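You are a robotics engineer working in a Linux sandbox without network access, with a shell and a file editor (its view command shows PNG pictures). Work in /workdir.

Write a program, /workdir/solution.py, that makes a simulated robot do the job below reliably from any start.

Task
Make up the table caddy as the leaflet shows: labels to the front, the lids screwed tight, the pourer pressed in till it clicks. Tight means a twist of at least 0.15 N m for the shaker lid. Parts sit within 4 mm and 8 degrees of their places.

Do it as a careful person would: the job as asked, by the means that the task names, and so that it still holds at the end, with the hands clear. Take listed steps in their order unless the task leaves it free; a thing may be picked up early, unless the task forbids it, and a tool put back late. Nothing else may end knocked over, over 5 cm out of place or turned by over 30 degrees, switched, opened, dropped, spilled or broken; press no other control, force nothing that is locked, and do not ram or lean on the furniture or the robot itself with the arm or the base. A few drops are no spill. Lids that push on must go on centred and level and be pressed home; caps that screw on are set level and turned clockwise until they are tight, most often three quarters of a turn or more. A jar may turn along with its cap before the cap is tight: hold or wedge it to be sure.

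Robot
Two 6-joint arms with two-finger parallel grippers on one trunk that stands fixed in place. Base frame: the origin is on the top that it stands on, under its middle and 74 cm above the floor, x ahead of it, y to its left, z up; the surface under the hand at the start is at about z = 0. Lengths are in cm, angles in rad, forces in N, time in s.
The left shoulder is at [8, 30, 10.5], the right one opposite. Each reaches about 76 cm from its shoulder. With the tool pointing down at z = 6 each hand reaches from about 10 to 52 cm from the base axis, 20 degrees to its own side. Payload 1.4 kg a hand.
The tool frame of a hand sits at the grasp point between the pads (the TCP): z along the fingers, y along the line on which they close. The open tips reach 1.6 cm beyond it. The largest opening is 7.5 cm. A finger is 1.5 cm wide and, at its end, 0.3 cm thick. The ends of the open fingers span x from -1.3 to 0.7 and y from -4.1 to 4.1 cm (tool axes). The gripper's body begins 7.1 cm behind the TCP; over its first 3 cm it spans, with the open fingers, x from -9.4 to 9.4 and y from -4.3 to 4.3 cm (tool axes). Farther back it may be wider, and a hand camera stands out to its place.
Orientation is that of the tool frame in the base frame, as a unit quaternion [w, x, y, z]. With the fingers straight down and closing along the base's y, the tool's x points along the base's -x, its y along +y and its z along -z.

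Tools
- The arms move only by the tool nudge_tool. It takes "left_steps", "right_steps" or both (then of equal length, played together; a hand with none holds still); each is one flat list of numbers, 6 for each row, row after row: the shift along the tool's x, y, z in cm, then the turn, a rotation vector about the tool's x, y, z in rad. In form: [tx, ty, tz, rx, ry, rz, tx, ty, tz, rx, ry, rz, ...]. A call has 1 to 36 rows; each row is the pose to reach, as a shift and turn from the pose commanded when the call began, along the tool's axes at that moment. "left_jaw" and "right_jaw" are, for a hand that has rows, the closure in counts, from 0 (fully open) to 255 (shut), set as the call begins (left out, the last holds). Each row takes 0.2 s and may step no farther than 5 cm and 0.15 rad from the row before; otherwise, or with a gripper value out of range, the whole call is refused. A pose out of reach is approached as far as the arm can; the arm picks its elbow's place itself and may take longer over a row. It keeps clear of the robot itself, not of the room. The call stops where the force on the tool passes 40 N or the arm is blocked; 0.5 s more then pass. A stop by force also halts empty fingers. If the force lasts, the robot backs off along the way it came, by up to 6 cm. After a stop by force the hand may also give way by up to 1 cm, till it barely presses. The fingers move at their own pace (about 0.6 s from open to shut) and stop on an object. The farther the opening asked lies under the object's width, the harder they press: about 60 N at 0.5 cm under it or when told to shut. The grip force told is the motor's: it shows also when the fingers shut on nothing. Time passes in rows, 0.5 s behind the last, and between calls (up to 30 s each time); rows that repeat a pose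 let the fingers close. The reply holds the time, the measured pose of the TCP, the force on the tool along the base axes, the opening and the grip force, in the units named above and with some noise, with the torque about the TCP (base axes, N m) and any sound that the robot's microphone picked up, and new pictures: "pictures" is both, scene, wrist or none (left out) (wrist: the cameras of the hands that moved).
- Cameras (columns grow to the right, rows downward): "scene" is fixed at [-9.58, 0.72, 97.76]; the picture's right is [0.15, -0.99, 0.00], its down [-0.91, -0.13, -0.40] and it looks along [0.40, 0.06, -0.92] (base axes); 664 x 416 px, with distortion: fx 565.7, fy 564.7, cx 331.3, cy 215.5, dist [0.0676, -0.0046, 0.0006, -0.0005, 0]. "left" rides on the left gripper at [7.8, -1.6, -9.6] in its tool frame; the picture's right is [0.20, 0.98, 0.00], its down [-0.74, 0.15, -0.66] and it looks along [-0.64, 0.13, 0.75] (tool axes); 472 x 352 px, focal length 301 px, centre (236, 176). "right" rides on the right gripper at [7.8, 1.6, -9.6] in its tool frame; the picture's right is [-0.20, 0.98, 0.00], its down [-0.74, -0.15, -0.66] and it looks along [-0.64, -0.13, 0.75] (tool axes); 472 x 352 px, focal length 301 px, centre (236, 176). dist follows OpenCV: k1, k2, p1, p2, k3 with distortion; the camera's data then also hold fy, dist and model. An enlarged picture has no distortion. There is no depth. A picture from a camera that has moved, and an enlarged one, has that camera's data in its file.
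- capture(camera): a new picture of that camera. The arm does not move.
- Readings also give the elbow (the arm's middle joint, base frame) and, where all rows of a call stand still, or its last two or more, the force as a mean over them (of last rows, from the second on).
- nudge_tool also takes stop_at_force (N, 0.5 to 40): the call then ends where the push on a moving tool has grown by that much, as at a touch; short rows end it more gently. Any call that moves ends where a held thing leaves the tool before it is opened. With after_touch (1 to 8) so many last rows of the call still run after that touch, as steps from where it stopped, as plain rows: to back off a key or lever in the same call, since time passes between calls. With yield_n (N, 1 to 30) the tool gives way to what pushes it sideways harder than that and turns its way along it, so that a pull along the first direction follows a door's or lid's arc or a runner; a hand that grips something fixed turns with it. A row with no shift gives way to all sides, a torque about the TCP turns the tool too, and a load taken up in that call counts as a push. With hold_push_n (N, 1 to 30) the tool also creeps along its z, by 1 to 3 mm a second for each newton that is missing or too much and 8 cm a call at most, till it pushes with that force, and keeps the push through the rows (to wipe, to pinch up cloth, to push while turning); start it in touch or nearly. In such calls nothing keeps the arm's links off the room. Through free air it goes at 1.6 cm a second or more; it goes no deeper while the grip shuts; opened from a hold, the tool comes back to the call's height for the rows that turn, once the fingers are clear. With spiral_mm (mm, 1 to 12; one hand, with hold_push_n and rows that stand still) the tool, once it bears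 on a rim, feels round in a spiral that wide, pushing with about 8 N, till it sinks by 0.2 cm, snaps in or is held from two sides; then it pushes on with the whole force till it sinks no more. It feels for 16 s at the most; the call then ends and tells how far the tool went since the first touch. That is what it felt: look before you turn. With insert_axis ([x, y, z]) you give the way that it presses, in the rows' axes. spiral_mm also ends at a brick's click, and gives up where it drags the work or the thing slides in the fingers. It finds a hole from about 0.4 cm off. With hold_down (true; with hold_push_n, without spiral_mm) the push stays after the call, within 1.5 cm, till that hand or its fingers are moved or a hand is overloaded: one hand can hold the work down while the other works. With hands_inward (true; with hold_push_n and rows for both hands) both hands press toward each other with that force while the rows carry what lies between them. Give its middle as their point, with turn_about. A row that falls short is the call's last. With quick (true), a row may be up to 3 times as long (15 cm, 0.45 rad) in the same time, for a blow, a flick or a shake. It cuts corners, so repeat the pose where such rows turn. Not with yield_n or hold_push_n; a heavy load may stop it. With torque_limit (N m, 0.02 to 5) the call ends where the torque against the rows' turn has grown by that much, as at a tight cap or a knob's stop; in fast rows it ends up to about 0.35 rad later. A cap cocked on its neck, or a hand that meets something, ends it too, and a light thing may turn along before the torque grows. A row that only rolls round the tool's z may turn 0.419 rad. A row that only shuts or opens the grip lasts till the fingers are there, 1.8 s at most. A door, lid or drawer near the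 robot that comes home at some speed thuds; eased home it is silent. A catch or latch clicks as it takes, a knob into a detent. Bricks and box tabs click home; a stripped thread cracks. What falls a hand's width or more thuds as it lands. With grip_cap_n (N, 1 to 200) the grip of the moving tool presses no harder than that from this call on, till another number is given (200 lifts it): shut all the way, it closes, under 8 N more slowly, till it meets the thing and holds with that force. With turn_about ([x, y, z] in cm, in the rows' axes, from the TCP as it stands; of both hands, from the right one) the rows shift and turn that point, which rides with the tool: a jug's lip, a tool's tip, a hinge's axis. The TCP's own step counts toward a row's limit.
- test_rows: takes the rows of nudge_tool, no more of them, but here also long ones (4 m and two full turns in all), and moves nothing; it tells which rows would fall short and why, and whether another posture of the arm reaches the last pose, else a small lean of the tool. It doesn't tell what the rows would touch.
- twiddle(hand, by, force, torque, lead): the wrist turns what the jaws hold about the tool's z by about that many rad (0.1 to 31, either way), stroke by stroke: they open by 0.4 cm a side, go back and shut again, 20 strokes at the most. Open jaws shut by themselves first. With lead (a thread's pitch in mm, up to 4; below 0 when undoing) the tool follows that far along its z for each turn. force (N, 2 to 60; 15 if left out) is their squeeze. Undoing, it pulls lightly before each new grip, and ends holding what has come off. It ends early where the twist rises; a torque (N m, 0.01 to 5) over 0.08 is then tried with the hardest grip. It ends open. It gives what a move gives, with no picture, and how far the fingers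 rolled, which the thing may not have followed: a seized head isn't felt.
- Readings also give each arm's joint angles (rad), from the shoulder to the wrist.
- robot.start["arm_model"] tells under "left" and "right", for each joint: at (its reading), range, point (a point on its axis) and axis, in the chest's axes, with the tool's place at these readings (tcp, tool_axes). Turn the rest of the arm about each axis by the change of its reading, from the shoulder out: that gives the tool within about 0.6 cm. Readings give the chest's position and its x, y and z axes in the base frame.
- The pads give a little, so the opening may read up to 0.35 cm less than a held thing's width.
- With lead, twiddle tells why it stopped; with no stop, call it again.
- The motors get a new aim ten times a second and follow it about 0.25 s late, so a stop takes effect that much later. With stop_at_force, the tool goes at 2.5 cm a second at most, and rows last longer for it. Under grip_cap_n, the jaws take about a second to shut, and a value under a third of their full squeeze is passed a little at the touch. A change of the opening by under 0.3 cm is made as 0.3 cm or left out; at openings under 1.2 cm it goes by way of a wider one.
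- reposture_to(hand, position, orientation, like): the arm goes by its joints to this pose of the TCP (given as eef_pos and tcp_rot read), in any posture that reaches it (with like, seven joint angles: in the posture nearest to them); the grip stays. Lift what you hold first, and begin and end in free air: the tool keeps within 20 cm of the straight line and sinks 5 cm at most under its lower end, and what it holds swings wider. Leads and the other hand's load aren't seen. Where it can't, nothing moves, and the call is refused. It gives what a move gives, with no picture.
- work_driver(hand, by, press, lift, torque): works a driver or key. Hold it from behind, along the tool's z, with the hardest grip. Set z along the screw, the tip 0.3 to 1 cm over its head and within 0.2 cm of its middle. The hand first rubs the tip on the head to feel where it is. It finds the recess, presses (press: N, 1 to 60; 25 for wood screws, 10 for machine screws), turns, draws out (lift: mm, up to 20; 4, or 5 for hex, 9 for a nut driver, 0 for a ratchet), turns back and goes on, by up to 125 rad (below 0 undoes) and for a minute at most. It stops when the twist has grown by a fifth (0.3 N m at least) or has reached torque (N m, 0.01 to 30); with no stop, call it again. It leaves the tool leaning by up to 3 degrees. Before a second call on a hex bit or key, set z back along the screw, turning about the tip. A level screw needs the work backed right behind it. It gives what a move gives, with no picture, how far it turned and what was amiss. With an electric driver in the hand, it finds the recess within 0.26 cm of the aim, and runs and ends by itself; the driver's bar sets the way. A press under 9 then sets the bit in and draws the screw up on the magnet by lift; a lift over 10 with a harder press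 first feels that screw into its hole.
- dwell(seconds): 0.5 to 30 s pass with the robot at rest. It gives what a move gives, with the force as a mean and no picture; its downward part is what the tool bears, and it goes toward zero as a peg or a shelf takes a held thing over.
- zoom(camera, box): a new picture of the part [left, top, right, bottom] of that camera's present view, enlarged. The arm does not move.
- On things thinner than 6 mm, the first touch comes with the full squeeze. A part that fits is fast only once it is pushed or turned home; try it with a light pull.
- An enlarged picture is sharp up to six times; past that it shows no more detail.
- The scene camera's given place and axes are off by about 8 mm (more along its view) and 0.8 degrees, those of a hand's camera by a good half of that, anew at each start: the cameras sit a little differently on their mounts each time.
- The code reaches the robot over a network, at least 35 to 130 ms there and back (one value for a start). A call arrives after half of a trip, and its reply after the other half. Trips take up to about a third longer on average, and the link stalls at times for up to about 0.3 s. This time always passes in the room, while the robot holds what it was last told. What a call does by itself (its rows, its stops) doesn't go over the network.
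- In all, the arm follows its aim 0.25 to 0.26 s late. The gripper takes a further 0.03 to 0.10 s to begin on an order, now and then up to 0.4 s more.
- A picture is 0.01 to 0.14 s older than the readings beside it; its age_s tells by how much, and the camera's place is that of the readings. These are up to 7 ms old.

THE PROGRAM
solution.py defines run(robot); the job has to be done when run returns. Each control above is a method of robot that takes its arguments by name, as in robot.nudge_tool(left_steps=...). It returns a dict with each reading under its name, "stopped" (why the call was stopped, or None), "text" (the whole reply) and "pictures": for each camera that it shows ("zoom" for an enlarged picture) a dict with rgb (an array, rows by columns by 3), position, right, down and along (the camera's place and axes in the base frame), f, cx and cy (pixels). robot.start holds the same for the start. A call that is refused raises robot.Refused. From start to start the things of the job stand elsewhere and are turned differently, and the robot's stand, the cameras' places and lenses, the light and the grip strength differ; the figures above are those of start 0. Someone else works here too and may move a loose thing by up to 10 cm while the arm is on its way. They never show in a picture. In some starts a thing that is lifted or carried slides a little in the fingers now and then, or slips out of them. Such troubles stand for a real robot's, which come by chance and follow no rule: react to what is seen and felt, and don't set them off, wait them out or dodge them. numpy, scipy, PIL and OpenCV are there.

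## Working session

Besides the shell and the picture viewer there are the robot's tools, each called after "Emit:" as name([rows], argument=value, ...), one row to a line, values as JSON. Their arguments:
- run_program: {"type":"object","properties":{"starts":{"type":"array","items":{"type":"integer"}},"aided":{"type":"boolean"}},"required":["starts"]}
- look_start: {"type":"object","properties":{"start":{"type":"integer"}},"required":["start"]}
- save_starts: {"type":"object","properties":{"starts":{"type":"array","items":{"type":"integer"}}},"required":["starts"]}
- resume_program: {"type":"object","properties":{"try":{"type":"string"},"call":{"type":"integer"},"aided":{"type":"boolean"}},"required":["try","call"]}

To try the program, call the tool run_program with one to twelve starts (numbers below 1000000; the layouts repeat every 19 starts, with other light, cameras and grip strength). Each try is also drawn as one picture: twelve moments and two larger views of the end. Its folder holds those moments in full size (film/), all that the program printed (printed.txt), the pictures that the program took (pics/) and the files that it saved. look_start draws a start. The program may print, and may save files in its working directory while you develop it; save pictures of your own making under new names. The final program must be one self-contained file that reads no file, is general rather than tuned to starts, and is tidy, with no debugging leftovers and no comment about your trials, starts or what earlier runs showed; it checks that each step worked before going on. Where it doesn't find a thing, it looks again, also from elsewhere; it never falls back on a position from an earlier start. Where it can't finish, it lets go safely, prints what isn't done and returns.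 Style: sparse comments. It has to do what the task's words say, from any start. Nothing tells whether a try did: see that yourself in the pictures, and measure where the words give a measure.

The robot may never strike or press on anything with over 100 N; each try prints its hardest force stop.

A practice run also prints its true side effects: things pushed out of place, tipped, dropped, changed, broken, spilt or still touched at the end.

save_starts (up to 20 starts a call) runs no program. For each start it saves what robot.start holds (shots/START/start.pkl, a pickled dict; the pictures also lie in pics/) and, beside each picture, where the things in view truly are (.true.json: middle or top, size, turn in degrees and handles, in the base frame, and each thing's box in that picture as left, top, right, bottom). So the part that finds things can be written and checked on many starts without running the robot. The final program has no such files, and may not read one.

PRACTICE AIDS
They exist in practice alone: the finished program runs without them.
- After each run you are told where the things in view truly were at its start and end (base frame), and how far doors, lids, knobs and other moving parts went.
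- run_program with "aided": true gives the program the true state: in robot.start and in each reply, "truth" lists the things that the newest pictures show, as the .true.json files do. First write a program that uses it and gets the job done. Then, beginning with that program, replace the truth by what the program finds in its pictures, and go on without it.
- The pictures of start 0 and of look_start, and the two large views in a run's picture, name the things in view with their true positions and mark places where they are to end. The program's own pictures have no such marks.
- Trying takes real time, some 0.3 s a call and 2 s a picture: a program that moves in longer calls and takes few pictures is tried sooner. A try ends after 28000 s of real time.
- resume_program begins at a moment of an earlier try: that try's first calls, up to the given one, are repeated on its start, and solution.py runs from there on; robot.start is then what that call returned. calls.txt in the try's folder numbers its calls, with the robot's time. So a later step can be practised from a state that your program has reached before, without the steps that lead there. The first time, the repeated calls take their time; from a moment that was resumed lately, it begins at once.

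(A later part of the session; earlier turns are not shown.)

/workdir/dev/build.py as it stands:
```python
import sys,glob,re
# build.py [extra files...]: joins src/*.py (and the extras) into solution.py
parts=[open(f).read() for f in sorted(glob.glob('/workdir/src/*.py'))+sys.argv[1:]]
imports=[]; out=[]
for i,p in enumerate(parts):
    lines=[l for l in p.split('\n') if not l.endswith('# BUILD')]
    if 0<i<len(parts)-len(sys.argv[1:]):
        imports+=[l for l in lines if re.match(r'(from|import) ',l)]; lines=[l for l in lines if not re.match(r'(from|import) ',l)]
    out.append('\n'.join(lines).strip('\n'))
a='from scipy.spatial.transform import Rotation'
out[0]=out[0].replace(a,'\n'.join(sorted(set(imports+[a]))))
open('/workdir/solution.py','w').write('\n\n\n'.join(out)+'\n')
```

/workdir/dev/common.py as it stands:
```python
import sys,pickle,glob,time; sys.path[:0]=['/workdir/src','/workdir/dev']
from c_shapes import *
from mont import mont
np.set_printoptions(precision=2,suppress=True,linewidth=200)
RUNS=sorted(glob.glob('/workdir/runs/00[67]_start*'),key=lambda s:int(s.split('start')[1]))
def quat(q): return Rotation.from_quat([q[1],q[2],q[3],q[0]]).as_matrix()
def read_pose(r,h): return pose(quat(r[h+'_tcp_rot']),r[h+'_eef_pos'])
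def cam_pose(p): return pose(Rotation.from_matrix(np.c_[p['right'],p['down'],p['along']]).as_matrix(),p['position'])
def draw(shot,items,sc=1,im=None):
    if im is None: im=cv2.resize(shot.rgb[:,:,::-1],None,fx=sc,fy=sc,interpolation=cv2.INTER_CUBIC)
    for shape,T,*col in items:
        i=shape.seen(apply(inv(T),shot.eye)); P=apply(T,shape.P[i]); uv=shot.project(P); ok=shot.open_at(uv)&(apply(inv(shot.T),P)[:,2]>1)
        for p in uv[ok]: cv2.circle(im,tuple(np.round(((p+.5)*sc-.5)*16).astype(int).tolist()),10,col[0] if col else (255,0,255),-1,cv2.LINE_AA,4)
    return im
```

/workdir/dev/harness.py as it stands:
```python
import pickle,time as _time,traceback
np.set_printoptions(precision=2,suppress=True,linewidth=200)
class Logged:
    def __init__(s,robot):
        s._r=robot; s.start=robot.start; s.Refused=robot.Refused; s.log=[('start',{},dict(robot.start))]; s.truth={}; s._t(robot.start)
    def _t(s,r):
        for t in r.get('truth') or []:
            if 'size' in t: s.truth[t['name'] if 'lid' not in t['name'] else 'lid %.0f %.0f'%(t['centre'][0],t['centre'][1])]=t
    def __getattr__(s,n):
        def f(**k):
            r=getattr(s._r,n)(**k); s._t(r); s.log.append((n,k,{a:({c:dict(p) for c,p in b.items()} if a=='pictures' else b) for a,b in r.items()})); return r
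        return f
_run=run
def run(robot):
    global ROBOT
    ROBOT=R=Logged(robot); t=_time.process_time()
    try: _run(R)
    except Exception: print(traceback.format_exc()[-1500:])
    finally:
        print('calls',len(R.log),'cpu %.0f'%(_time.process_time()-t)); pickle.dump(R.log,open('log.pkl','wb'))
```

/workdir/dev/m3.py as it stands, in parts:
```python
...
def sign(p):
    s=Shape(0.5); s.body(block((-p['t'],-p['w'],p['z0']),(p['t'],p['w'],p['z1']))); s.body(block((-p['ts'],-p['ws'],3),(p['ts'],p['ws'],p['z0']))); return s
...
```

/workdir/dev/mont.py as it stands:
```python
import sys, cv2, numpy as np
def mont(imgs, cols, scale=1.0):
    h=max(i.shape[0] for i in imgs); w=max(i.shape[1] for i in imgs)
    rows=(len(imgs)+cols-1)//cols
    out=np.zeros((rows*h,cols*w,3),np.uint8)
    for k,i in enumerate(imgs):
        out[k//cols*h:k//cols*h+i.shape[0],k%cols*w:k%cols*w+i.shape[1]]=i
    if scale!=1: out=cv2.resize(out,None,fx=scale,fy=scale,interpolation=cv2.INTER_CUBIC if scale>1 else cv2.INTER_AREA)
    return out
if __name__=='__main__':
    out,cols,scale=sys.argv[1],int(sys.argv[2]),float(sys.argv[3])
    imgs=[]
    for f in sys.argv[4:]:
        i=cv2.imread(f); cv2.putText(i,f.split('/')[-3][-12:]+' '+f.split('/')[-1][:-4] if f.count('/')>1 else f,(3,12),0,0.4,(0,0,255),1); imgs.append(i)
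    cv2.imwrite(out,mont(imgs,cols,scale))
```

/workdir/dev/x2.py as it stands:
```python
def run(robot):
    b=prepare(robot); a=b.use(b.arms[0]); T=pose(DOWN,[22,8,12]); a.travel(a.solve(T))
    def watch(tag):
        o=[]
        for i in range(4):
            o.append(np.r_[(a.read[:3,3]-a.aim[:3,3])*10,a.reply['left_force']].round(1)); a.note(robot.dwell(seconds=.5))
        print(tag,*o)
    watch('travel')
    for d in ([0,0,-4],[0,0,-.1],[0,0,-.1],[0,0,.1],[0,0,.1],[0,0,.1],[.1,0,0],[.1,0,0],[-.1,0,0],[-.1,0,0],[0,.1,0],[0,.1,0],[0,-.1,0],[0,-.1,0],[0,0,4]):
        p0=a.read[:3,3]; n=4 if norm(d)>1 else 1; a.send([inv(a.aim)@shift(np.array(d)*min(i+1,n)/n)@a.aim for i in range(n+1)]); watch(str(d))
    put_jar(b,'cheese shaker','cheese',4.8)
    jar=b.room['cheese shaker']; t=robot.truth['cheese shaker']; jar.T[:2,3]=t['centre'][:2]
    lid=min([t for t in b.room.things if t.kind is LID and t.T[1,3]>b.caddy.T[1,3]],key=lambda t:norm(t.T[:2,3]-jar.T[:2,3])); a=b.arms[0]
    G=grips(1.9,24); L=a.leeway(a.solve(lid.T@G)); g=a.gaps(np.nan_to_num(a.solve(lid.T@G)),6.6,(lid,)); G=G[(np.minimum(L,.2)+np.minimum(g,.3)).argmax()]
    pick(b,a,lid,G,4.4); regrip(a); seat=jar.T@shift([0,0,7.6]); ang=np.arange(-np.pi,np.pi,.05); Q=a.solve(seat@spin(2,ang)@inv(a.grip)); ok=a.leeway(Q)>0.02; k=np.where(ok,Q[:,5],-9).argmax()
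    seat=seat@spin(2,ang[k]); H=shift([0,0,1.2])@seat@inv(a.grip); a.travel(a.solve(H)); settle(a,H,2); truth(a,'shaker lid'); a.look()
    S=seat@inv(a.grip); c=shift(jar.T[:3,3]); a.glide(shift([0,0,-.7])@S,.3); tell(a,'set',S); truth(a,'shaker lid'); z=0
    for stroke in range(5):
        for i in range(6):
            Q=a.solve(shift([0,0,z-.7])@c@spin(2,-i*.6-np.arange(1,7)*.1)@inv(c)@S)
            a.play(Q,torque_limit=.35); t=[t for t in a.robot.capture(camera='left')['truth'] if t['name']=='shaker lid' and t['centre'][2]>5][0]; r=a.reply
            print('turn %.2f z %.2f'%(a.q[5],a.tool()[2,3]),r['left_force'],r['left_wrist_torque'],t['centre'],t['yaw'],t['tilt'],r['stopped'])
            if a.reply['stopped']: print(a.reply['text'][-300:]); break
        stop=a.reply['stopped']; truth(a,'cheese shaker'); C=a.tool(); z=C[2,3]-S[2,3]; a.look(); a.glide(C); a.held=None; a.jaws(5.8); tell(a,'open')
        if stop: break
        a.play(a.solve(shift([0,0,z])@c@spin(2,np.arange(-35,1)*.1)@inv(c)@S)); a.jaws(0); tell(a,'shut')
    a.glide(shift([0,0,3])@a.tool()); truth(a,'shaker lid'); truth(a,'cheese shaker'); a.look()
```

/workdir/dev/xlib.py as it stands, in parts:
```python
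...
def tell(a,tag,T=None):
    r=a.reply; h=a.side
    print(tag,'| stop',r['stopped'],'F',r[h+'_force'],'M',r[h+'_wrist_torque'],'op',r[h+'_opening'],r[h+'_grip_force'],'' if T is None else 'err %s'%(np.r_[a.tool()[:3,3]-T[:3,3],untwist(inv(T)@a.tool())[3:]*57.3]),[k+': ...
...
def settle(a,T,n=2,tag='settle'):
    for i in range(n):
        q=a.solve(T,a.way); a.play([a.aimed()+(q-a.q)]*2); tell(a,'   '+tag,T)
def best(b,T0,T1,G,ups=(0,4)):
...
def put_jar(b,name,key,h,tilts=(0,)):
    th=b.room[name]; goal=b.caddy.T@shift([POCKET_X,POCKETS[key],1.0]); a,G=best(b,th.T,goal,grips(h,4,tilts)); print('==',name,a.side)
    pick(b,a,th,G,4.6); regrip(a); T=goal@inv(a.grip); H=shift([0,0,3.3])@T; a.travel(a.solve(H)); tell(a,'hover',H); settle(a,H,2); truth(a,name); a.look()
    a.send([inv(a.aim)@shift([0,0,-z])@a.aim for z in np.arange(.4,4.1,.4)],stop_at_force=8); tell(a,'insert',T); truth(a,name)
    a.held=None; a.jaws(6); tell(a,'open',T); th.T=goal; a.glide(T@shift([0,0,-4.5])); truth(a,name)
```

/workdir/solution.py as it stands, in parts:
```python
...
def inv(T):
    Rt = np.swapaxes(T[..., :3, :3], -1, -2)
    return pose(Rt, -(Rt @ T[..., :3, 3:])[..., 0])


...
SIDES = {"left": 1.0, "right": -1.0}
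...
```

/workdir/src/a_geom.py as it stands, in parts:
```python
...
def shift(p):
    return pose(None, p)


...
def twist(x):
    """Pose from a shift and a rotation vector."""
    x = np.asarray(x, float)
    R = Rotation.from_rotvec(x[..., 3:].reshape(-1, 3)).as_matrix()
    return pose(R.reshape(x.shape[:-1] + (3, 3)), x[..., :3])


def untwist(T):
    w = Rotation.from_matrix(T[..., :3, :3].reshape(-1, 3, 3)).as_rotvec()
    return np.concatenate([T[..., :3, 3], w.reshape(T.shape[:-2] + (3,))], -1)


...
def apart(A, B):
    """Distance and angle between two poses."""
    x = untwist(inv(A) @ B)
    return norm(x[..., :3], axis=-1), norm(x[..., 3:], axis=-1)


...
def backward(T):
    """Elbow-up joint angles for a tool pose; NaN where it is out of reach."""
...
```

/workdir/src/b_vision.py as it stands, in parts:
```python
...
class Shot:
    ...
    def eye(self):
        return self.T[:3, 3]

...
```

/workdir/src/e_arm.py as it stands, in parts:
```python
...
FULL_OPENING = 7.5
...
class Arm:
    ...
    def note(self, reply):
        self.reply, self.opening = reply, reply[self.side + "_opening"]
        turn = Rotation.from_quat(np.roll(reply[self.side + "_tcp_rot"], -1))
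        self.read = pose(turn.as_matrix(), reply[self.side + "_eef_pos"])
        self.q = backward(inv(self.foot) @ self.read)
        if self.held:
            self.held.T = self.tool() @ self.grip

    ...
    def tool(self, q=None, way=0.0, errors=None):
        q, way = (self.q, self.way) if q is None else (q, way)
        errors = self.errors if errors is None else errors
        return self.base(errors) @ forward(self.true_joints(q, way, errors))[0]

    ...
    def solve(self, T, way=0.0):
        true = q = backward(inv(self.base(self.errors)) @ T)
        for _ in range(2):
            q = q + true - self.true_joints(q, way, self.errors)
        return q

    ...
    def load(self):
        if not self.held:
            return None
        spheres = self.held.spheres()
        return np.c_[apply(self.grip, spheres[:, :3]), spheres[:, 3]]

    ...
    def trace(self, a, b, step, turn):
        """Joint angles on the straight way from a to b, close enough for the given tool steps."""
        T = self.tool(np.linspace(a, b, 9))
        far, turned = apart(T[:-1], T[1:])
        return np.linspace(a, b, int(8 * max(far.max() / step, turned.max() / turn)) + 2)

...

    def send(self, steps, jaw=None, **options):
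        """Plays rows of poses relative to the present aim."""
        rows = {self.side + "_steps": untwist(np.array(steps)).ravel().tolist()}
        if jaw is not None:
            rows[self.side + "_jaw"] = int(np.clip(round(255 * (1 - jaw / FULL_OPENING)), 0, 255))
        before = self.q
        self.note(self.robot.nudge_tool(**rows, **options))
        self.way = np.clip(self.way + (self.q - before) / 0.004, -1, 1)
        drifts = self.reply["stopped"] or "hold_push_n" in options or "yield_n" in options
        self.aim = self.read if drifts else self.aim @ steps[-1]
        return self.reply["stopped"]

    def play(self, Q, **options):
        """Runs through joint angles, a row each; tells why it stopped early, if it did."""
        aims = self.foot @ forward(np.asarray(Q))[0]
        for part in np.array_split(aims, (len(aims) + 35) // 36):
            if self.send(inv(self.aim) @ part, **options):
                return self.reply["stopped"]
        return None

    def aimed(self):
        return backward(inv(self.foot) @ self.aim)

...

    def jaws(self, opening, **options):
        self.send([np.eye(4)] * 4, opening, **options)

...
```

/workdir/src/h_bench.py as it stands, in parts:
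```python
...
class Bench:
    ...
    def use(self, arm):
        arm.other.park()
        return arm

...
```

Emit:
run_program(starts=[4], aided=true)

```text
start 4: the program ran to its end; ended at 292 s after 158 calls; force stops 0; side effects: caddy cheese is still touched; picture: runs/009_start4/film.png
truly, at the start (base frame, cm): cheese shaker middle [41.0, 29.7, 4.9], turned 96.0 degrees; chilli shaker middle [34.8, 38.8, 4.9], turned 16.0 degrees; oregano shaker middle [36.4, -26.6, 4.9], turned 52.0 degrees; oil cruet middle [27.9, -13.6, 7.1], turned 173.0 degrees; table number sign middle [28.7, -20.9, 8.4], turned -94.0 degrees; shaker lid middle [26.0, 29.9, 1.7], turned 25.0 degrees; shaker lid middle [25.7, 40.2, 1.7], turned -90.0 degrees; shaker lid middle [19.8, -17.3, 1.7], turned -165.0 degrees; oil pourer middle [21.5, -24.9, 4.1], turned -94.0 degrees; white parts board middle [31.7, 36.0, 0.4], turned -90.0 degrees; sign rest middle [28.8, -20.8, 2.6], turned -94.0 degrees; grey parts board middle [29.3, -20.9, 1.1], turned -94.0 degrees; napkin middle [31.2, -47.1, 1.6], its own corners [[35.2, -50.3, 0.1], [30.0, -56.2, 1.6], [20.8, -44.1, 0.1], [41.0, -34.5, 0.1]], 34% lying open; table caddy middle [32.7, 8.0, 2.5], turned -90.0 degrees; caddy leaflet middle [55.9, 3.1, 13.3], turned -86.0 degrees
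truly, at the end (base frame, cm): cheese shaker middle [32.0, 19.0, 7.8], turned -89.0 degrees; chilli shaker middle [34.8, 38.8, 4.9], turned 16.0 degrees; oregano shaker middle [36.4, -26.6, 4.9], turned 52.0 degrees; oil cruet middle [27.9, -13.6, 7.1], turned 173.0 degrees; table number sign middle [28.7, -20.9, 8.4], turned -94.0 degrees; shaker lid middle [26.0, 29.9, 1.7], turned 26.0 degrees; shaker lid middle [25.7, 40.2, 1.7], turned -90.0 degrees; shaker lid middle [19.8, -17.3, 1.7], turned -165.0 degrees; oil pourer middle [21.5, -24.9, 4.1], turned -94.0 degrees; table caddy middle [32.7, 8.0, 2.5], turned -90.0 degrees; white parts board middle [31.7, 36.0, 0.4], turned -90.0 degrees; caddy leaflet middle [55.9, 3.1, 13.3], turned -86.0 degrees; napkin middle [31.2, -47.1, 1.6], its own corners [[35.2, -50.3, 0.1], [30.0, -56.2, 1.6], [20.8, -44.1, 0.1], [41.0, -34.5, 0.1]], 34% lying open; sign rest middle [28.8, -20.8, 2.6], turned -94.0 degrees; grey parts board middle [29.3, -20.9, 1.1], turned -94.0 degrees
[ 0.5  0.3 -0.8 -0.2  0.8  0.2] [ 0.5  0.2 -0.7  0.4  1.3 -0.3] [ 0.5  0.2 -0.7  0.   0.5 -0.6]
[0, 0, 4] [ 0.5  0.4 -2.3 -1.4  0.2 -1.2] [ 0.8  0.5 -2.2 -0.7  0.2 -0.3] [ 0.8  0.5 -2.2 -1.  -0.9 -0.7] [ 0.8  0.4 -2.2 -0.2 -0.2  0.3]
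== cheese shaker left
pre | stop None F [-2.1, -0.4, -1.3] M [-0.02, -0.04, 0.01] op 7.0 0.1 err [ 0.09  0.1   0.    0.49 -0.3   0.48] []
down | stop None F [-0.4, -0.2, 1.2] M [0.02, 0.07, -0.03] op 7.0 0.0 err [-0.07  0.    0.28  0.33 -0.36  0.23] []
   settle | stop None F [-1.5, 0.2, -0.4] M [0.0, -0.01, -0.03] op 7.0 0.0 err [-0.   -0.01  0.04 -0.14 -0.07  0.01] []
shut | stop None F [-0.9, -0.5, 0.3] M [0.0, 0.03, -0.02] op 4.56 54.2 err [ 0.03 -0.01 -0.03 -0.28 -0.08  0.01] []
lift | stop None F [0.1, 1.0, -1.4] M [0.0, 0.01, -0.01] op 4.56 54.4  []
    truth cheese shaker [40.7, 29.7, 8.4] 96.0 1 [4.3, 12.5]
    held off [-0.03  0.08 -0.  ]
hover | stop None F [0.9, 0.5, -1.4] M [0.03, -0.01, 0.0] op 4.56 54.2 err [ 0.84 -0.76 -0.57  0.76 -0.02 -0.74] []
Traceback (most recent call last):
  File "solution.py", line 1109, in run
    try: _run(R)
         ~~~~^^^
  File "solution.py", line 1074, in run
    put_jar(b,'cheese shaker','cheese',4.8)
    ~~~~~~~^^^^^^^^^^^^^^^^^^^^^^^^^^^^^^^^
  File "solution.py", line 1059, in put_jar
    pick(b,a,th,G,4.6); regrip(a); T=goal@inv(a.grip); H=shift([0,0,3.3])@T; a.travel(a.solve(H)); tell(a,'hover',H); settle(a,H,2); truth(a,name); a.look()
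                                                                                                                      ~~~~~~^^^^^^^
  File "solution.py", line 1029, in settle
    q=a.solve(T,a.way); a.play([a.aimed()+(q-a.q)]*2); tell(a,'   '+tag,T)
                        ~~~~~~^^^^^^^^^^^^^^^^^^^^^^^
  File "solution.py", line 773, in play
    if self.send(inv(self.aim) @ part, **options):
       ~~~~~~~~~^^^^^^^^^^^^^^^^^^^^^^^^^^^^^^^^^
  File "solution.py", line 763, in send
    self.note(self.robot.nudge_tool(**rows, **options))
              ~~~~~~~~~~~~~~~~~~~~~^^^^^^^^^^^^^^^^^^^
  File "solution.py", line 1103, in f
    r=getattr(s._r,n)(**k); s._t(r); s.log.append((n,k,{a:({c:dict(p) for c,p in b.items()} if a=='pictures' else b) for a,b in r.items()})); return r
Refused: row 1 steps farther than a row can; nothing moved

calls 158 cpu 13
```

```bash
cd /workdir && head -17 runs/009_start4/printed.txt | cut -c1-220; cat > dev/c10.py <<'EOF'
from common import *
L=pickle.load(open(sys.argv[1]+'/log.pkl','rb')); aim={h:read_pose(L[0][2],h) for h in SIDES}
for i,(n,k,r) in enumerate(L):
    if n!='nudge_tool': continue
    for h in ['left']:
        if h+'_steps' in k:
            aim[h]=aim[h]@twist(np.array(k[h+'_steps'][-6:])); f=shift([6,30*SIDES[h],0]); q=backward(inv(f)@read_pose(r,h))
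            if i<int(sys.argv[2]) or i>len(L)-12: print(i,len(k[h+'_steps'])//6,np.degrees(q-backward(inv(f)@aim[h])),(read_pose(r,h)-aim[h])[:3,3],q,r['stopped'],r['text'].split('\n')[-1][:150] if 'chest axes' not in r['text'].split('\n')[-1] else '')
EOF
python dev/c10.py runs/009_start4 45
```

```text
caddy [32.75  7.92  0.  ] [32.7, 8.0, 2.5] [11, 10]
travel [2.2 1.5 3.  0.1 0.3 0.7] [2.1 1.6 3.  0.4 0.3 1. ] [ 2.1  1.6  2.9 -0.5 -0.3 -0.3] [ 2.   1.6  2.9 -0.2  0.7  0.2]
[0, 0, -4] [1.6 0.3 3.  0.3 0.6 0.7] [ 1.6  0.4  3.  -0.7  0.4  0.4] [1.6 0.4 2.9 0.4 0.3 0.9] [ 1.6  0.4  2.9  0.7  0.9 -0.3]
[0, 0, -0.1] [ 1.6  0.2  2.7 -0.7 -0.1 -0.5] [1.5 0.2 2.6 0.1 0.4 0.6] [ 1.5  0.3  2.6  0.1  0.5 -0.4] [ 1.5  0.3  2.6  0.5 -0.2  1.1]
[0, 0, -0.1] [ 1.2 -0.   2.3  0.   0.4 -0.3] [ 1.2 -0.   2.3 -0.6  0.   0.6] [ 1.2 -0.   2.2  0.3  0.3  0.5] [ 1.1 -0.   2.2 -0.1  0.2  0.5]
[0, 0, 0.1] [ 1.4  0.3  1.1  0.6 -0.4  0. ] [1.4 0.3 1.1 0.  0.2 0.6] [ 1.4  0.3  1.1  0.  -0.1  0.2] [ 0.8 -0.   1.3  0.2 -0.2 -0.1]
[0, 0, 0.1] [0.9 0.3 0.  0.  0.  0.8] [ 0.9  0.3 -0.1  0.4 -0.4  0.4] [ 0.9  0.3 -0.1 -0.3  0.3  0.8] [ 0.8  0.3 -0.1  1.3 -0.1  0.1]
[0, 0, 0.1] [ 0.7  0.3 -1.1 -0.1 -0.1  0. ] [ 0.7  0.3 -1.1  0.   0.3 -1. ] [ 0.7  0.3 -1.1  0.4  1.1  0.9] [ 0.7  0.3 -1.1 -0.2 -0.5 -0.1]
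[0.1, 0, 0] [ 0.   0.5 -1.1 -0.2  0.1  0.1] [ 0.   0.5 -1.   0.7  1.4  0. ] [ 0.   0.5 -1.   0.2  0.7  0.3] [ 0.   0.5 -1.  -0.1  0.7  1.2]
[0.1, 0, 0] [-0.7  0.3 -1.2 -0.8  0.  -0.2] [-0.7  0.3 -1.1  0.4  0.9 -0.8] [-0.7  0.2 -1.1 -0.1  0.2 -0.1] [-0.6  0.2 -1.1  0.4 -0.4 -0.1]
[-0.1, 0, 0] [ 0.1 -0.  -1.1 -0.2  0.2 -0.3] [ 0.1 -0.  -1.1  0.   0.4  0.1] [ 0.1 -0.  -1.1  0.3 -0.1 -0.6] [ 0.1 -0.1 -1.1  0.1  0.8 -0.2]
[-0.1, 0, 0] [ 0.7  0.1 -0.8 -0.5  0.  -0.9] [ 0.7 -0.  -0.7  0.4  1.1  0.6] [ 0.7 -0.  -0.7  0.1  0.7  0.1] [ 0.7 -0.  -0.7  0.3  0.8 -1.1]
[0, 0.1, 0] [ 1.  -0.9 -0.7  0.9 -0.5  0.3] [ 1.  -0.9 -0.8  0.  -0.1  0. ] [ 1.  -0.8 -0.8  0.7 -0.2 -0.5] [ 0.9 -0.8 -0.8  0.3 -0.6  0.2]
[0, 0.1, 0] [ 1.1 -1.6 -0.9  0.5 -0.8 -0.2] [ 1.1 -1.6 -0.9  0.2 -0.1  0.9] [ 1.1 -1.6 -0.9  1.   0.3  0.4] [ 1.  -1.5 -0.9 -1.  -0.8 -0.2]
[0, -0.1, 0] [ 1.  -0.5 -0.9  0.5 -1.2  0. ] [ 1.  -0.5 -0.9 -0.2 -1.  -0.5] [ 1.  -0.5 -0.9  1.3 -0.2  0.2] [ 1.  -0.4 -0.9  0.1 -0.5  0.7]
[0, -0.1, 0] [ 0.5  0.3 -0.8 -0.7  0.3  0.7] [ 0.5  0.3 -0.8 -0.2  0.8  0.2] [ 0.5  0.2 -0.7  0.4  1.3 -0.3] [ 0.5  0.2 -0.7  0.   0.5 -0.6]
[0, 0, 4] [ 0.5  0.4 -2.3 -1.4  0.2 -1.2] [ 0.8  0.5 -2.2 -0.7  0.2 -0.3] [ 0.8  0.5 -2.2 -1.  -0.9 -0.7] [ 0.8  0.4 -2.2 -0.2 -0.2  0.3]
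1 20 [ 0.    0.52  0.03  0.14  0.02 -0.05] [ 0.07  0.01 -0.31] [-0.01  0.2  -0.49 -0.07 -0.01  0.01] None 
2 4 [-0.11  0.27  0.12 -0.04  0.04 -0.06] [ 0.06 -0.05 -0.2 ] [-0.01  0.19 -0.49 -0.07 -0.01  0.01] None 
5 12 [-0.15 -0.15  0.02  0.13  0.27 -0.05] [-0.08 -0.06  0.01] [ 0.9  -0.5   0.   -0.25  0.   -0.  ] None 
7 21 [-3.64  0.17  0.35 -0.86  2.65  2.14] [ 0.32 -0.25  0.04] [-0.15 -0.8   0.03 -0.15  0.01 -1.53] None 
10 30 [ 0.1  -0.51  0.23  0.16  0.54  0.01] [-0.12  0.15  0.08] [-0.11  0.4  -0.38 -0.36 -0.92  1.49] None 
12 9 [ 0.14  0.57 -0.85  0.57 -0.09 -0.32] [ 0.12 -0.02  0.11] [-0.6  -0.32  0.26 -0.62  0.1   1.83] None 
14 27 [-0.09  0.33 -0.27  0.08 -0.32  0.19] [ 0.03 -0.18 -0.04] [-0.86 -0.54  0.72 -0.85  0.77 -0.92] None 
16 8 [-0.19 -0.04 -0.28  0.11  0.32  0.09] [ 0.03 -0.01  0.2 ] [ 0.12 -0.55  0.77 -1.19 -0.3  -1.86] None 
18 27 [ 0.01  0.07  0.15 -0.26  0.26 -0.23] [ 0.09  0.02 -0.15] [-0.12 -0.35  0.51 -0.88 -1.01  0.96] None 
20 17 [ 0.1   0.09  0.24 -0.02 -0.4   0.19] [ 0.09 -0.04 -0.16] [ 0.9  -0.5   0.   -0.25 -0.01  0.  ] None 
32 15 [ 0.49 -0.12 -0.11  0.14 -0.39  0.07] [-0.12 -0.03  0.02] [ 0.64 -0.74  0.28 -0.3   0.21 -1.4 ] None 
34 6 [ 0.26 -0.13 -0.21 -0.23 -0.51 -0.11] [ 0.09 -0.    0.14] [ 0.68 -0.73  0.35 -0.14  0.25 -1.72] None 
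36 18 [-0.5  -0.41  0.68  0.11  0.47  0.  ] [-0.1  -0.2  -0.27] [ 0.89 -0.51  0.01 -0.25  0.01  0.  ] None 
42 16 [ 0.25 -0.44  0.55 -0.34  0.18 -0.12] [ 0.    0.2  -0.01] [-0.52  0.35 -0.02 -0.15 -0.01 -0.05] None 
44 27 [-0.54 -0.48  0.07 -0.83  0.17  1.  ] [ 0.1  -0.11 -0.06] [ 0.9  -0.04  0.89 -0.35 -1.1   1.3 ] None 
147 16 [-0.08 -0.38  0.44 -0.52  0.26 -0.26] [-0.    0.03  0.  ] [ 0.12  0.33 -0.03 -0.26  0.    1.55] None 
149 6 [ 0.02 -0.37 -0.28  0.27  0.35 -0.27] [0.03 0.12 0.3 ] [ 0.11  0.35  0.1  -0.41  0.    1.56] None 
150 2 [-0.15 -0.23  0.01 -0.03  0.44 -0.08] [-0.    0.04  0.09] [ 0.11  0.36  0.09 -0.4  -0.    1.56] None 
152 4 [-0.16  0.01 -0.15  0.06  0.45 -0.06] [0.03 0.04 0.02] [ 0.11  0.36  0.09 -0.4  -0.    1.56] None 
153 5 [ 0.06  0.9   0.32 -0.05  0.2   0.01] [-0.14  0.08 -0.66] [ 0.11  0.35 -0.03 -0.25 -0.    1.56] None 
156 20 [ 0.29  0.48  0.05 -0.37  0.2   0.26] [ 0.15  0.15 -0.26] [-0.14  0.19  0.18 -0.26 -0.02  0.17] None 
157 19 [ 0.16  0.75 -0.05 -0.1  -0.35  0.43] [-0.02 -0.04 -0.35] [-0.51  0.17  0.22 -0.34 -0.01 -1.05] None 
```

```bash
cd /workdir && python - <<'EOF'
s=open('src/e_arm.py').read()
a=s.index("    def send(self"); b=s.index("    def play(self")
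s=s[:a]+'''    def send(self, aims, jaw=None, **options):
        """Plays one call's rows and keeps track of the pose that is commanded after it."""
        rows = {self.side + "_steps": untwist(inv(self.aim) @ np.array(aims)).ravel().tolist()}
        if jaw is not None:
            rows[self.side + "_jaw"] = int(np.clip(round(255 * (1 - jaw / FULL_OPENING)), 0, 255))
        before = self.q
        self.note(self.robot.nudge_tool(**rows, **options))
        self.way = np.clip(self.way + (self.q - before) / 0.004, -1, 1)
        self.aim = self.read if self.reply["stopped"] else aims[-1]
        return self.reply["stopped"]

'''+s[b:]
s=s.replace("if self.send(inv(self.aim) @ part, **options):","if self.send(part, **options):")
s=s.replace("self.send([np.eye(4)] * 4, opening, **options)","self.send([self.aim] * 4, opening, **options)")
s=s.replace('''    def jaws(self''','''    def settle(self, T, near=0.05):
        """Creeps through the joints' friction till the tool is at T."""
        start = self.aimed()
        for _ in range(10):
            far, turned = apart(self.tool(), T)
            if far < near and turned < near / 8:
                return
            miss = self.solve(T, self.way) - self.q
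            turning_back = (miss * self.way < 0) & (np.abs(miss) > 0.0008)
            step = miss + 0.002 * np.sign(miss) * turning_back
            if self.play(self.trace(self.aimed(), start + np.clip(self.aimed() + step - start, -0.05, 0.05), 1.0, 0.1)):
                return

    def jaws(self''')
open('src/e_arm.py','w').write(s)
s=open('dev/xlib.py').read()
s=s.replace('''    for i in range(n):
        q=a.solve(T,a.way); a.play([a.aimed()+(q-a.q)]*2); tell(a,'   '+tag,T)''','''    n=len(ROBOT.log); a.settle(T); tell(a,'   settle %d'%(len(ROBOT.log)-n),T)''')
s=s.replace("a.send([inv(a.aim)@shift([0,0,-z])@a.aim for z","a.send([shift([0,0,-z])@a.aim for z")
open('dev/xlib.py','w').write(s)
s=open('dev/x2.py').read()
s=s[:s.index('; a=b.use(b.arms[0]); T=pose')]+'\n'+s[s.index("    put_jar"):]
open('dev/x2.py','w').write(s)
EOF
python dev/build.py dev/xlib.py dev/x2.py dev/harness.py
```

```text
(no output)
```

Emit:
run_program(starts=[4], aided=true)

```text
start 4: the program ran to its end; ended at 337 s after 198 calls; force stops 0; side effects: none; picture: runs/010_start4/film.png
truly, at the start (base frame, cm): cheese shaker middle [41.0, 29.7, 4.9], turned 96.0 degrees; chilli shaker middle [34.8, 38.8, 4.9], turned 16.0 degrees; oregano shaker middle [36.4, -26.6, 4.9], turned 52.0 degrees; oil cruet middle [27.9, -13.6, 7.1], turned 173.0 degrees; table number sign middle [28.7, -20.9, 8.4], turned -94.0 degrees; shaker lid middle [26.0, 29.9, 1.7], turned 25.0 degrees; shaker lid middle [25.7, 40.2, 1.7], turned -90.0 degrees; shaker lid middle [19.8, -17.3, 1.7], turned -165.0 degrees; oil pourer middle [21.5, -24.9, 4.1], turned -94.0 degrees; white parts board middle [31.7, 36.0, 0.4], turned -90.0 degrees; sign rest middle [28.8, -20.8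, 2.6], turned -94.0 degrees; grey parts board middle [29.3, -20.9, 1.1], turned -94.0 degrees; napkin middle [31.2, -47.1, 1.6], its own corners [[35.2, -50.3, 0.1], [30.0, -56.2, 1.6], [20.8, -44.1, 0.1], [41.0, -34.5, 0.1]], 34% lying open; table caddy middle [32.7, 8.0, 2.5], turned -90.0 degrees; caddy leaflet middle [55.9, 3.1, 13.3], turned -86.0 degrees
truly, at the end (base frame, cm): cheese shaker middle [31.2, 19.4, 5.1], turned -99.0 degrees; chilli shaker middle [34.8, 38.8, 4.9], turned 16.0 degrees; oregano shaker middle [36.4, -26.6, 4.9], turned 52.0 degrees; oil cruet middle [27.9, -13.6, 7.1], turned 173.0 degrees; table number sign middle [28.7, -20.9, 8.4], turned -94.0 degrees; shaker lid middle [31.2, 19.4, 8.9], turned 3.0 degrees; shaker lid middle [25.7, 40.2, 1.7], turned -90.0 degrees; shaker lid middle [19.8, -17.3, 1.7], turned -165.0 degrees; oil pourer middle [21.5, -24.9, 4.1], turned -94.0 degrees; table caddy middle [31.0, 7.7, 2.5], turned -98.0 degrees; white parts board middle [31.7, 36.0, 0.4], turned -90.0 degrees; caddy leaflet middle [55.9, 3.1, 13.3], turned -86.0 degrees; napkin middle [31.2, -47.1, 1.6], its own corners [[35.2, -50.3, 0.1], [30.0, -56.2, 1.6], [20.8, -44.1, 0.1], [41.0, -34.5, 0.1]], 34% lying open; sign rest middle [28.8, -20.8, 2.6], turned -94.0 degrees; grey parts board middle [29.3, -20.9, 1.1], turned -94.0 degrees
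.1] M [-0.02, -0.03, -0.02] op 4.28 54.0  []
turn 1.39 z 10.14 [1.2, 0.3, 3.8] [0.05, 0.09, 0.03] [31.3, 19.6, 9.4] 132.0 1 None
turn 0.83 z 10.12 [-0.1, -0.4, 1.4] [-0.04, 0.05, 0.07] [31.2, 19.6, 9.4] 98.0 1 None
turn 0.30 z 10.10 [1.0, 0.8, 3.3] [-0.1, 0.11, 0.04] [31.1, 19.6, 9.3] 64.0 1 None
turn -0.22 z 10.07 [0.7, -1.6, 2.7] [-0.09, 0.03, 0.07] [31.1, 19.7, 9.3] 29.0 2 None
turn -0.74 z 10.05 [0.5, -1.8, 3.1] [-0.01, 0.06, 0.02] [31.1, 19.7, 9.3] -5.0 2 None
turn -1.30 z 10.01 [0.3, -1.4, 5.1] [-0.05, 0.11, 0.03] [31.1, 19.8, 9.3] -40.0 2 None
    truth cheese shaker [31.2, 19.7, 5.2] -94.0 2 [1.0, 9.3]
open | stop None F [-0.8, -0.2, -0.3] M [-0.01, 0.01, 0.0] op 5.78 0.1  []
shut | stop None F [0.5, 0.0, 0.2] M [0.0, -0.04, -0.01] op 4.25 54.2  []
turn 1.39 z 9.92 [1.4, -0.3, 3.7] [-0.03, 0.08, 0.08] [31.2, 19.7, 9.2] -73.0 1 None
turn 0.83 z 9.90 [-0.8, 2.1, 3.5] [-0.03, 0.02, 0.05] [31.2, 19.7, 9.2] -107.0 1 None
turn 0.30 z 9.87 [-0.7, -0.6, 2.2] [-0.05, 0.09, 0.05] [31.2, 19.7, 9.2] -142.0 1 None
turn -0.22 z 9.85 [-1.5, -0.6, 2.5] [-0.09, 0.05, 0.06] [31.1, 19.7, 9.1] -176.0 1 None
turn -0.75 z 9.85 [-1.3, -0.5, 2.1] [-0.01, 0.05, 0.07] [31.2, 19.7, 9.1] 150.0 1 None
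turn -1.31 z 9.84 [0.8, -1.5, 5.3] [0.0, 0.16, 0.08] [31.2, 19.8, 9.1] 115.0 1 None
    truth cheese shaker [31.2, 19.7, 5.2] -94.0 1 [1.0, 9.3]
open | stop None F [-0.5, -0.2, 0.0] M [-0.04, -0.01, 0.01] op 5.85 0.0  []
shut | stop None F [0.1, 0.2, 0.3] M [0.01, -0.04, 0.0] op 4.22 53.5  []
turn 1.39 z 9.80 [-0.2, 1.4, 4.2] [-0.01, 0.06, 0.05] [31.3, 19.7, 9.0] 82.0 0 None
turn 0.83 z 9.75 [-0.2, 0.5, 3.8] [0.01, 0.02, 0.05] [31.2, 19.7, 9.0] 48.0 1 None
turn 0.32 z 9.72 [2.3, 0.9, 4.4] [-0.14, 0.17, 0.27] [31.2, 19.7, 9.0] 15.0 1 None
turn 0.15 z 9.72 [1.0, -0.5, -0.7] [-0.02, 0.0, -0.01] [31.1, 19.4, 9.0] 3.0 1 stopped in row 4 (left hand): the torque grew by the amount asked; the commanded pose is now the measured one
elbow: [-0.6, -21.6, 33.69]
left joints allow a turn about the tool's z of: [2.269, -1.92]
chest position: [-0.01, 0.0, 10.49]
chest axes: [[1.0, 0.0, 0.0], [0.0, 1.0, 0.0], [0.0, 0.0, 1.0]]
stopped in row 4 (left hand): the torque grew by the amount asked; the commanded pose is now the measured one
    truth cheese shaker [31.2, 19.4, 5.1] -99.0 1 [1.0, 9.2]
open | stop None F [0.6, 0.0, 0.0] M [0.0, 0.0, -0.04] op 5.81 0.1  []
    truth shaker lid [31.2, 19.4, 8.9] 3.0 0 [8.0, 9.9]
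    truth cheese shaker [31.2, 19.4, 5.1] -99.0 0 [1.0, 9.2]
calls 199 cpu 13
```

```bash
cd /workdir && cut -c1-200 runs/010_start4/printed.txt | head -70
```

```text
caddy [32.74  7.93  0.  ] [32.7, 8.0, 2.5] [11, 10]
== cheese shaker left
pre | stop None F [-1.3, 0.2, -1.0] M [0.0, -0.06, -0.04] op 7.0 0.1 err [-0.1   0.12 -0.03 -0.14 -0.04 -0.11] []
down | stop None F [0.6, 0.0, 1.1] M [0.02, 0.0, -0.03] op 7.0 0.1 err [ 0.04  0.1   0.31  0.36 -0.14 -0.11] []
   settle 10 | stop None F [-2.3, -0.8, -0.5] M [0.0, -0.02, 0.01] op 7.0 0.1 err [-0.14  0.    0.06 -0.42 -0.15 -0.05] []
shut | stop None F [0.8, 0.2, 0.4] M [0.03, -0.01, -0.05] op 4.56 54.1 err [-0.06 -0.01  0.1  -0.13 -0.02 -0.01] []
lift | stop None F [-0.2, -0.7, -2.0] M [0.0, -0.04, 0.03] op 4.56 54.6  []
    truth cheese shaker [40.8, 29.7, 8.1] 96.0 1 [4.0, 12.2]
    held off [-0.11 -0.    0.  ]
hover | stop None F [1.0, -1.1, -1.1] M [0.0, 0.01, 0.01] op 4.56 54.0 err [-0.07 -0.02 -0.31  0.48 -0.12 -0.8 ] []
   settle 10 | stop None F [1.4, -1.4, -2.1] M [0.01, 0.0, -0.01] op 4.56 54.0 err [-0.   -0.01  0.01 -0.04 -0.08  0.15] []
    truth cheese shaker [31.2, 19.6, 8.3] -90.0 1 [4.2, 12.5]
insert | stop stopped in row 10 (left hand): the force on the tool changed by as much as was asked; the commanded pose now lies on the row's line, as far along as the tool got F [-1.1, -0.3, 0.7] M [0
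    truth cheese shaker [31.3, 19.7, 5.2] -90.0 1 [1.0, 9.3]
open | stop None F [-0.4, 0.0, 0.2] M [-0.03, 0.0, 0.0] op 5.95 0.0 err [ 0.07 -0.03  0.11 -0.21 -0.23  0.27] []
    truth cheese shaker [31.3, 19.6, 5.1] -90.0 0 [1.0, 9.2]
pre | stop None F [0.9, 0.1, 0.1] M [0.0, -0.03, -0.02] op 6.77 0.0 err [ 0.05  0.09  0.13  0.35 -0.64  0.59] []
down | stop None F [-0.5, -0.4, -0.4] M [-0.01, -0.01, 0.0] op 6.77 0.0 err [-0.    0.12  0.25  0.47 -0.68  0.27] []
   settle 1 | stop None F [0.0, -0.6, -0.2] M [0.03, 0.01, -0.02] op 6.77 0.2 err [-0.03 -0.01 -0.02 -0.14 -0.17  0.12] []
shut | stop None F [-0.1, -0.5, 0.6] M [0.02, 0.02, 0.0] op 4.28 54.1 err [ 0.03 -0.02 -0.04 -0.15  0.23  0.  ] []
lift | stop None F [0.1, 0.5, -0.6] M [-0.03, -0.02, -0.04] op 4.28 54.1  []
    truth shaker lid [26.0, 30.0, 5.6] 26.0 0 [4.7, 6.6]
    held off [0.02 0.06 0.03]
   settle 10 | stop None F [0.6, 0.6, 0.2] M [0.02, 0.04, 0.02] op 4.28 54.2 err [-0.05  0.02 -0.04  0.09 -0.01 -0.06] []
    truth shaker lid [31.1, 19.6, 10.8] 12.0 0 [9.8, 11.7]
set | stop None F [1.3, 1.9, 8.1] M [0.06, 0.19, -0.02] op 4.28 54.1 err [ 0.11  0.   -0.09  0.18 -0.06  0.12] []
    truth shaker lid [31.3, 19.6, 9.6] 12.0 0 [8.6, 10.5]
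turn 1.39 z 10.35 [0.3, 0.5, 3.2] [0.14, 0.06, 0.06] [31.2, 19.6, 9.5] -22.0 1 None
turn 0.83 z 10.32 [-1.5, -0.1, 2.4] [0.02, 0.05, 0.06] [31.2, 19.6, 9.5] -56.0 1 None
turn 0.30 z 10.29 [-1.5, 1.6, 2.2] [-0.02, 0.03, 0.03] [31.1, 19.6, 9.5] -91.0 1 None
turn -0.22 z 10.28 [2.6, -1.4, 4.6] [0.03, 0.1, 0.07] [31.1, 19.6, 9.5] -125.0 1 None
turn -0.75 z 10.23 [0.4, -1.1, 1.3] [0.0, 0.09, 0.06] [31.2, 19.6, 9.4] -159.0 1 None
turn -1.31 z 10.21 [0.4, -2.0, 5.2] [0.02, 0.16, 0.05] [31.2, 19.7, 9.4] 166.0 1 None
    truth cheese shaker [31.2, 19.7, 5.1] -93.0 1 [1.0, 9.3]
open | stop None F [0.1, 0.0, -0.4] M [-0.02, -0.01, -0.02] op 5.78 0.1  []
shut | stop None F [-0.2, 0.0, 0.1] M [-0.02, -0.03, -0.02] op 4.28 54.0  []
turn 1.39 z 10.14 [1.2, 0.3, 3.8] [0.05, 0.09, 0.03] [31.3, 19.6, 9.4] 132.0 1 None
turn 0.83 z 10.12 [-0.1, -0.4, 1.4] [-0.04, 0.05, 0.07] [31.2, 19.6, 9.4] 98.0 1 None
turn 0.30 z 10.10 [1.0, 0.8, 3.3] [-0.1, 0.11, 0.04] [31.1, 19.6, 9.3] 64.0 1 None
turn -0.22 z 10.07 [0.7, -1.6, 2.7] [-0.09, 0.03, 0.07] [31.1, 19.7, 9.3] 29.0 2 None
turn -0.74 z 10.05 [0.5, -1.8, 3.1] [-0.01, 0.06, 0.02] [31.1, 19.7, 9.3] -5.0 2 None
turn -1.30 z 10.01 [0.3, -1.4, 5.1] [-0.05, 0.11, 0.03] [31.1, 19.8, 9.3] -40.0 2 None
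    truth cheese shaker [31.2, 19.7, 5.2] -94.0 2 [1.0, 9.3]
open | stop None F [-0.8, -0.2, -0.3] M [-0.01, 0.01, 0.0] op 5.78 0.1  []
shut | stop None F [0.5, 0.0, 0.2] M [0.0, -0.04, -0.01] op 4.25 54.2  []
turn 1.39 z 9.92 [1.4, -0.3, 3.7] [-0.03, 0.08, 0.08] [31.2, 19.7, 9.2] -73.0 1 None
turn 0.83 z 9.90 [-0.8, 2.1, 3.5] [-0.03, 0.02, 0.05] [31.2, 19.7, 9.2] -107.0 1 None
turn 0.30 z 9.87 [-0.7, -0.6, 2.2] [-0.05, 0.09, 0.05] [31.2, 19.7, 9.2] -142.0 1 None
turn -0.22 z 9.85 [-1.5, -0.6, 2.5] [-0.09, 0.05, 0.06] [31.1, 19.7, 9.1] -176.0 1 None
turn -0.75 z 9.85 [-1.3, -0.5, 2.1] [-0.01, 0.05, 0.07] [31.2, 19.7, 9.1] 150.0 1 None
turn -1.31 z 9.84 [0.8, -1.5, 5.3] [0.0, 0.16, 0.08] [31.2, 19.8, 9.1] 115.0 1 None
    truth cheese shaker [31.2, 19.7, 5.2] -94.0 1 [1.0, 9.3]
open | stop None F [-0.5, -0.2, 0.0] M [-0.04, -0.01, 0.01] op 5.85 0.0  []
shut | stop None F [0.1, 0.2, 0.3] M [0.01, -0.04, 0.0] op 4.22 53.5  []
turn 1.39 z 9.80 [-0.2, 1.4, 4.2] [-0.01, 0.06, 0.05] [31.3, 19.7, 9.0] 82.0 0 None
turn 0.83 z 9.75 [-0.2, 0.5, 3.8] [0.01, 0.02, 0.05] [31.2, 19.7, 9.0] 48.0 1 None
turn 0.32 z 9.72 [2.3, 0.9, 4.4] [-0.14, 0.17, 0.27] [31.2, 19.7, 9.0] 15.0 1 None
turn 0.15 z 9.72 [1.0, -0.5, -0.7] [-0.02, 0.0, -0.01] [31.1, 19.4, 9.0] 3.0 1 stopped in row 4 (left hand): the torque grew by the amount asked; the commanded pose is now the measured one
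elbow: [-0.6, -21.6, 33.69]
left joints allow a turn about the tool's z of: [2.269, -1.92]
chest position: [-0.01, 0.0, 10.49]
chest axes: [[1.0, 0.0, 0.0], [0.0, 1.0, 0.0], [0.0, 0.0, 1.0]]
stopped in row 4 (left hand): the torque grew by the amount asked; the commanded pose is now the measured one
    truth cheese shaker [31.2, 19.4, 5.1] -99.0 1 [1.0, 9.2]
open | stop None F [0.6, 0.0, 0.0] M [0.0, 0.0, -0.04] op 5.81 0.1  []
    truth shaker lid [31.2, 19.4, 8.9] 3.0 0 [8.0, 9.9]
    truth cheese shaker [31.2, 19.4, 5.1] -99.0 0 [1.0, 9.2]
calls 199 cpu 13
```

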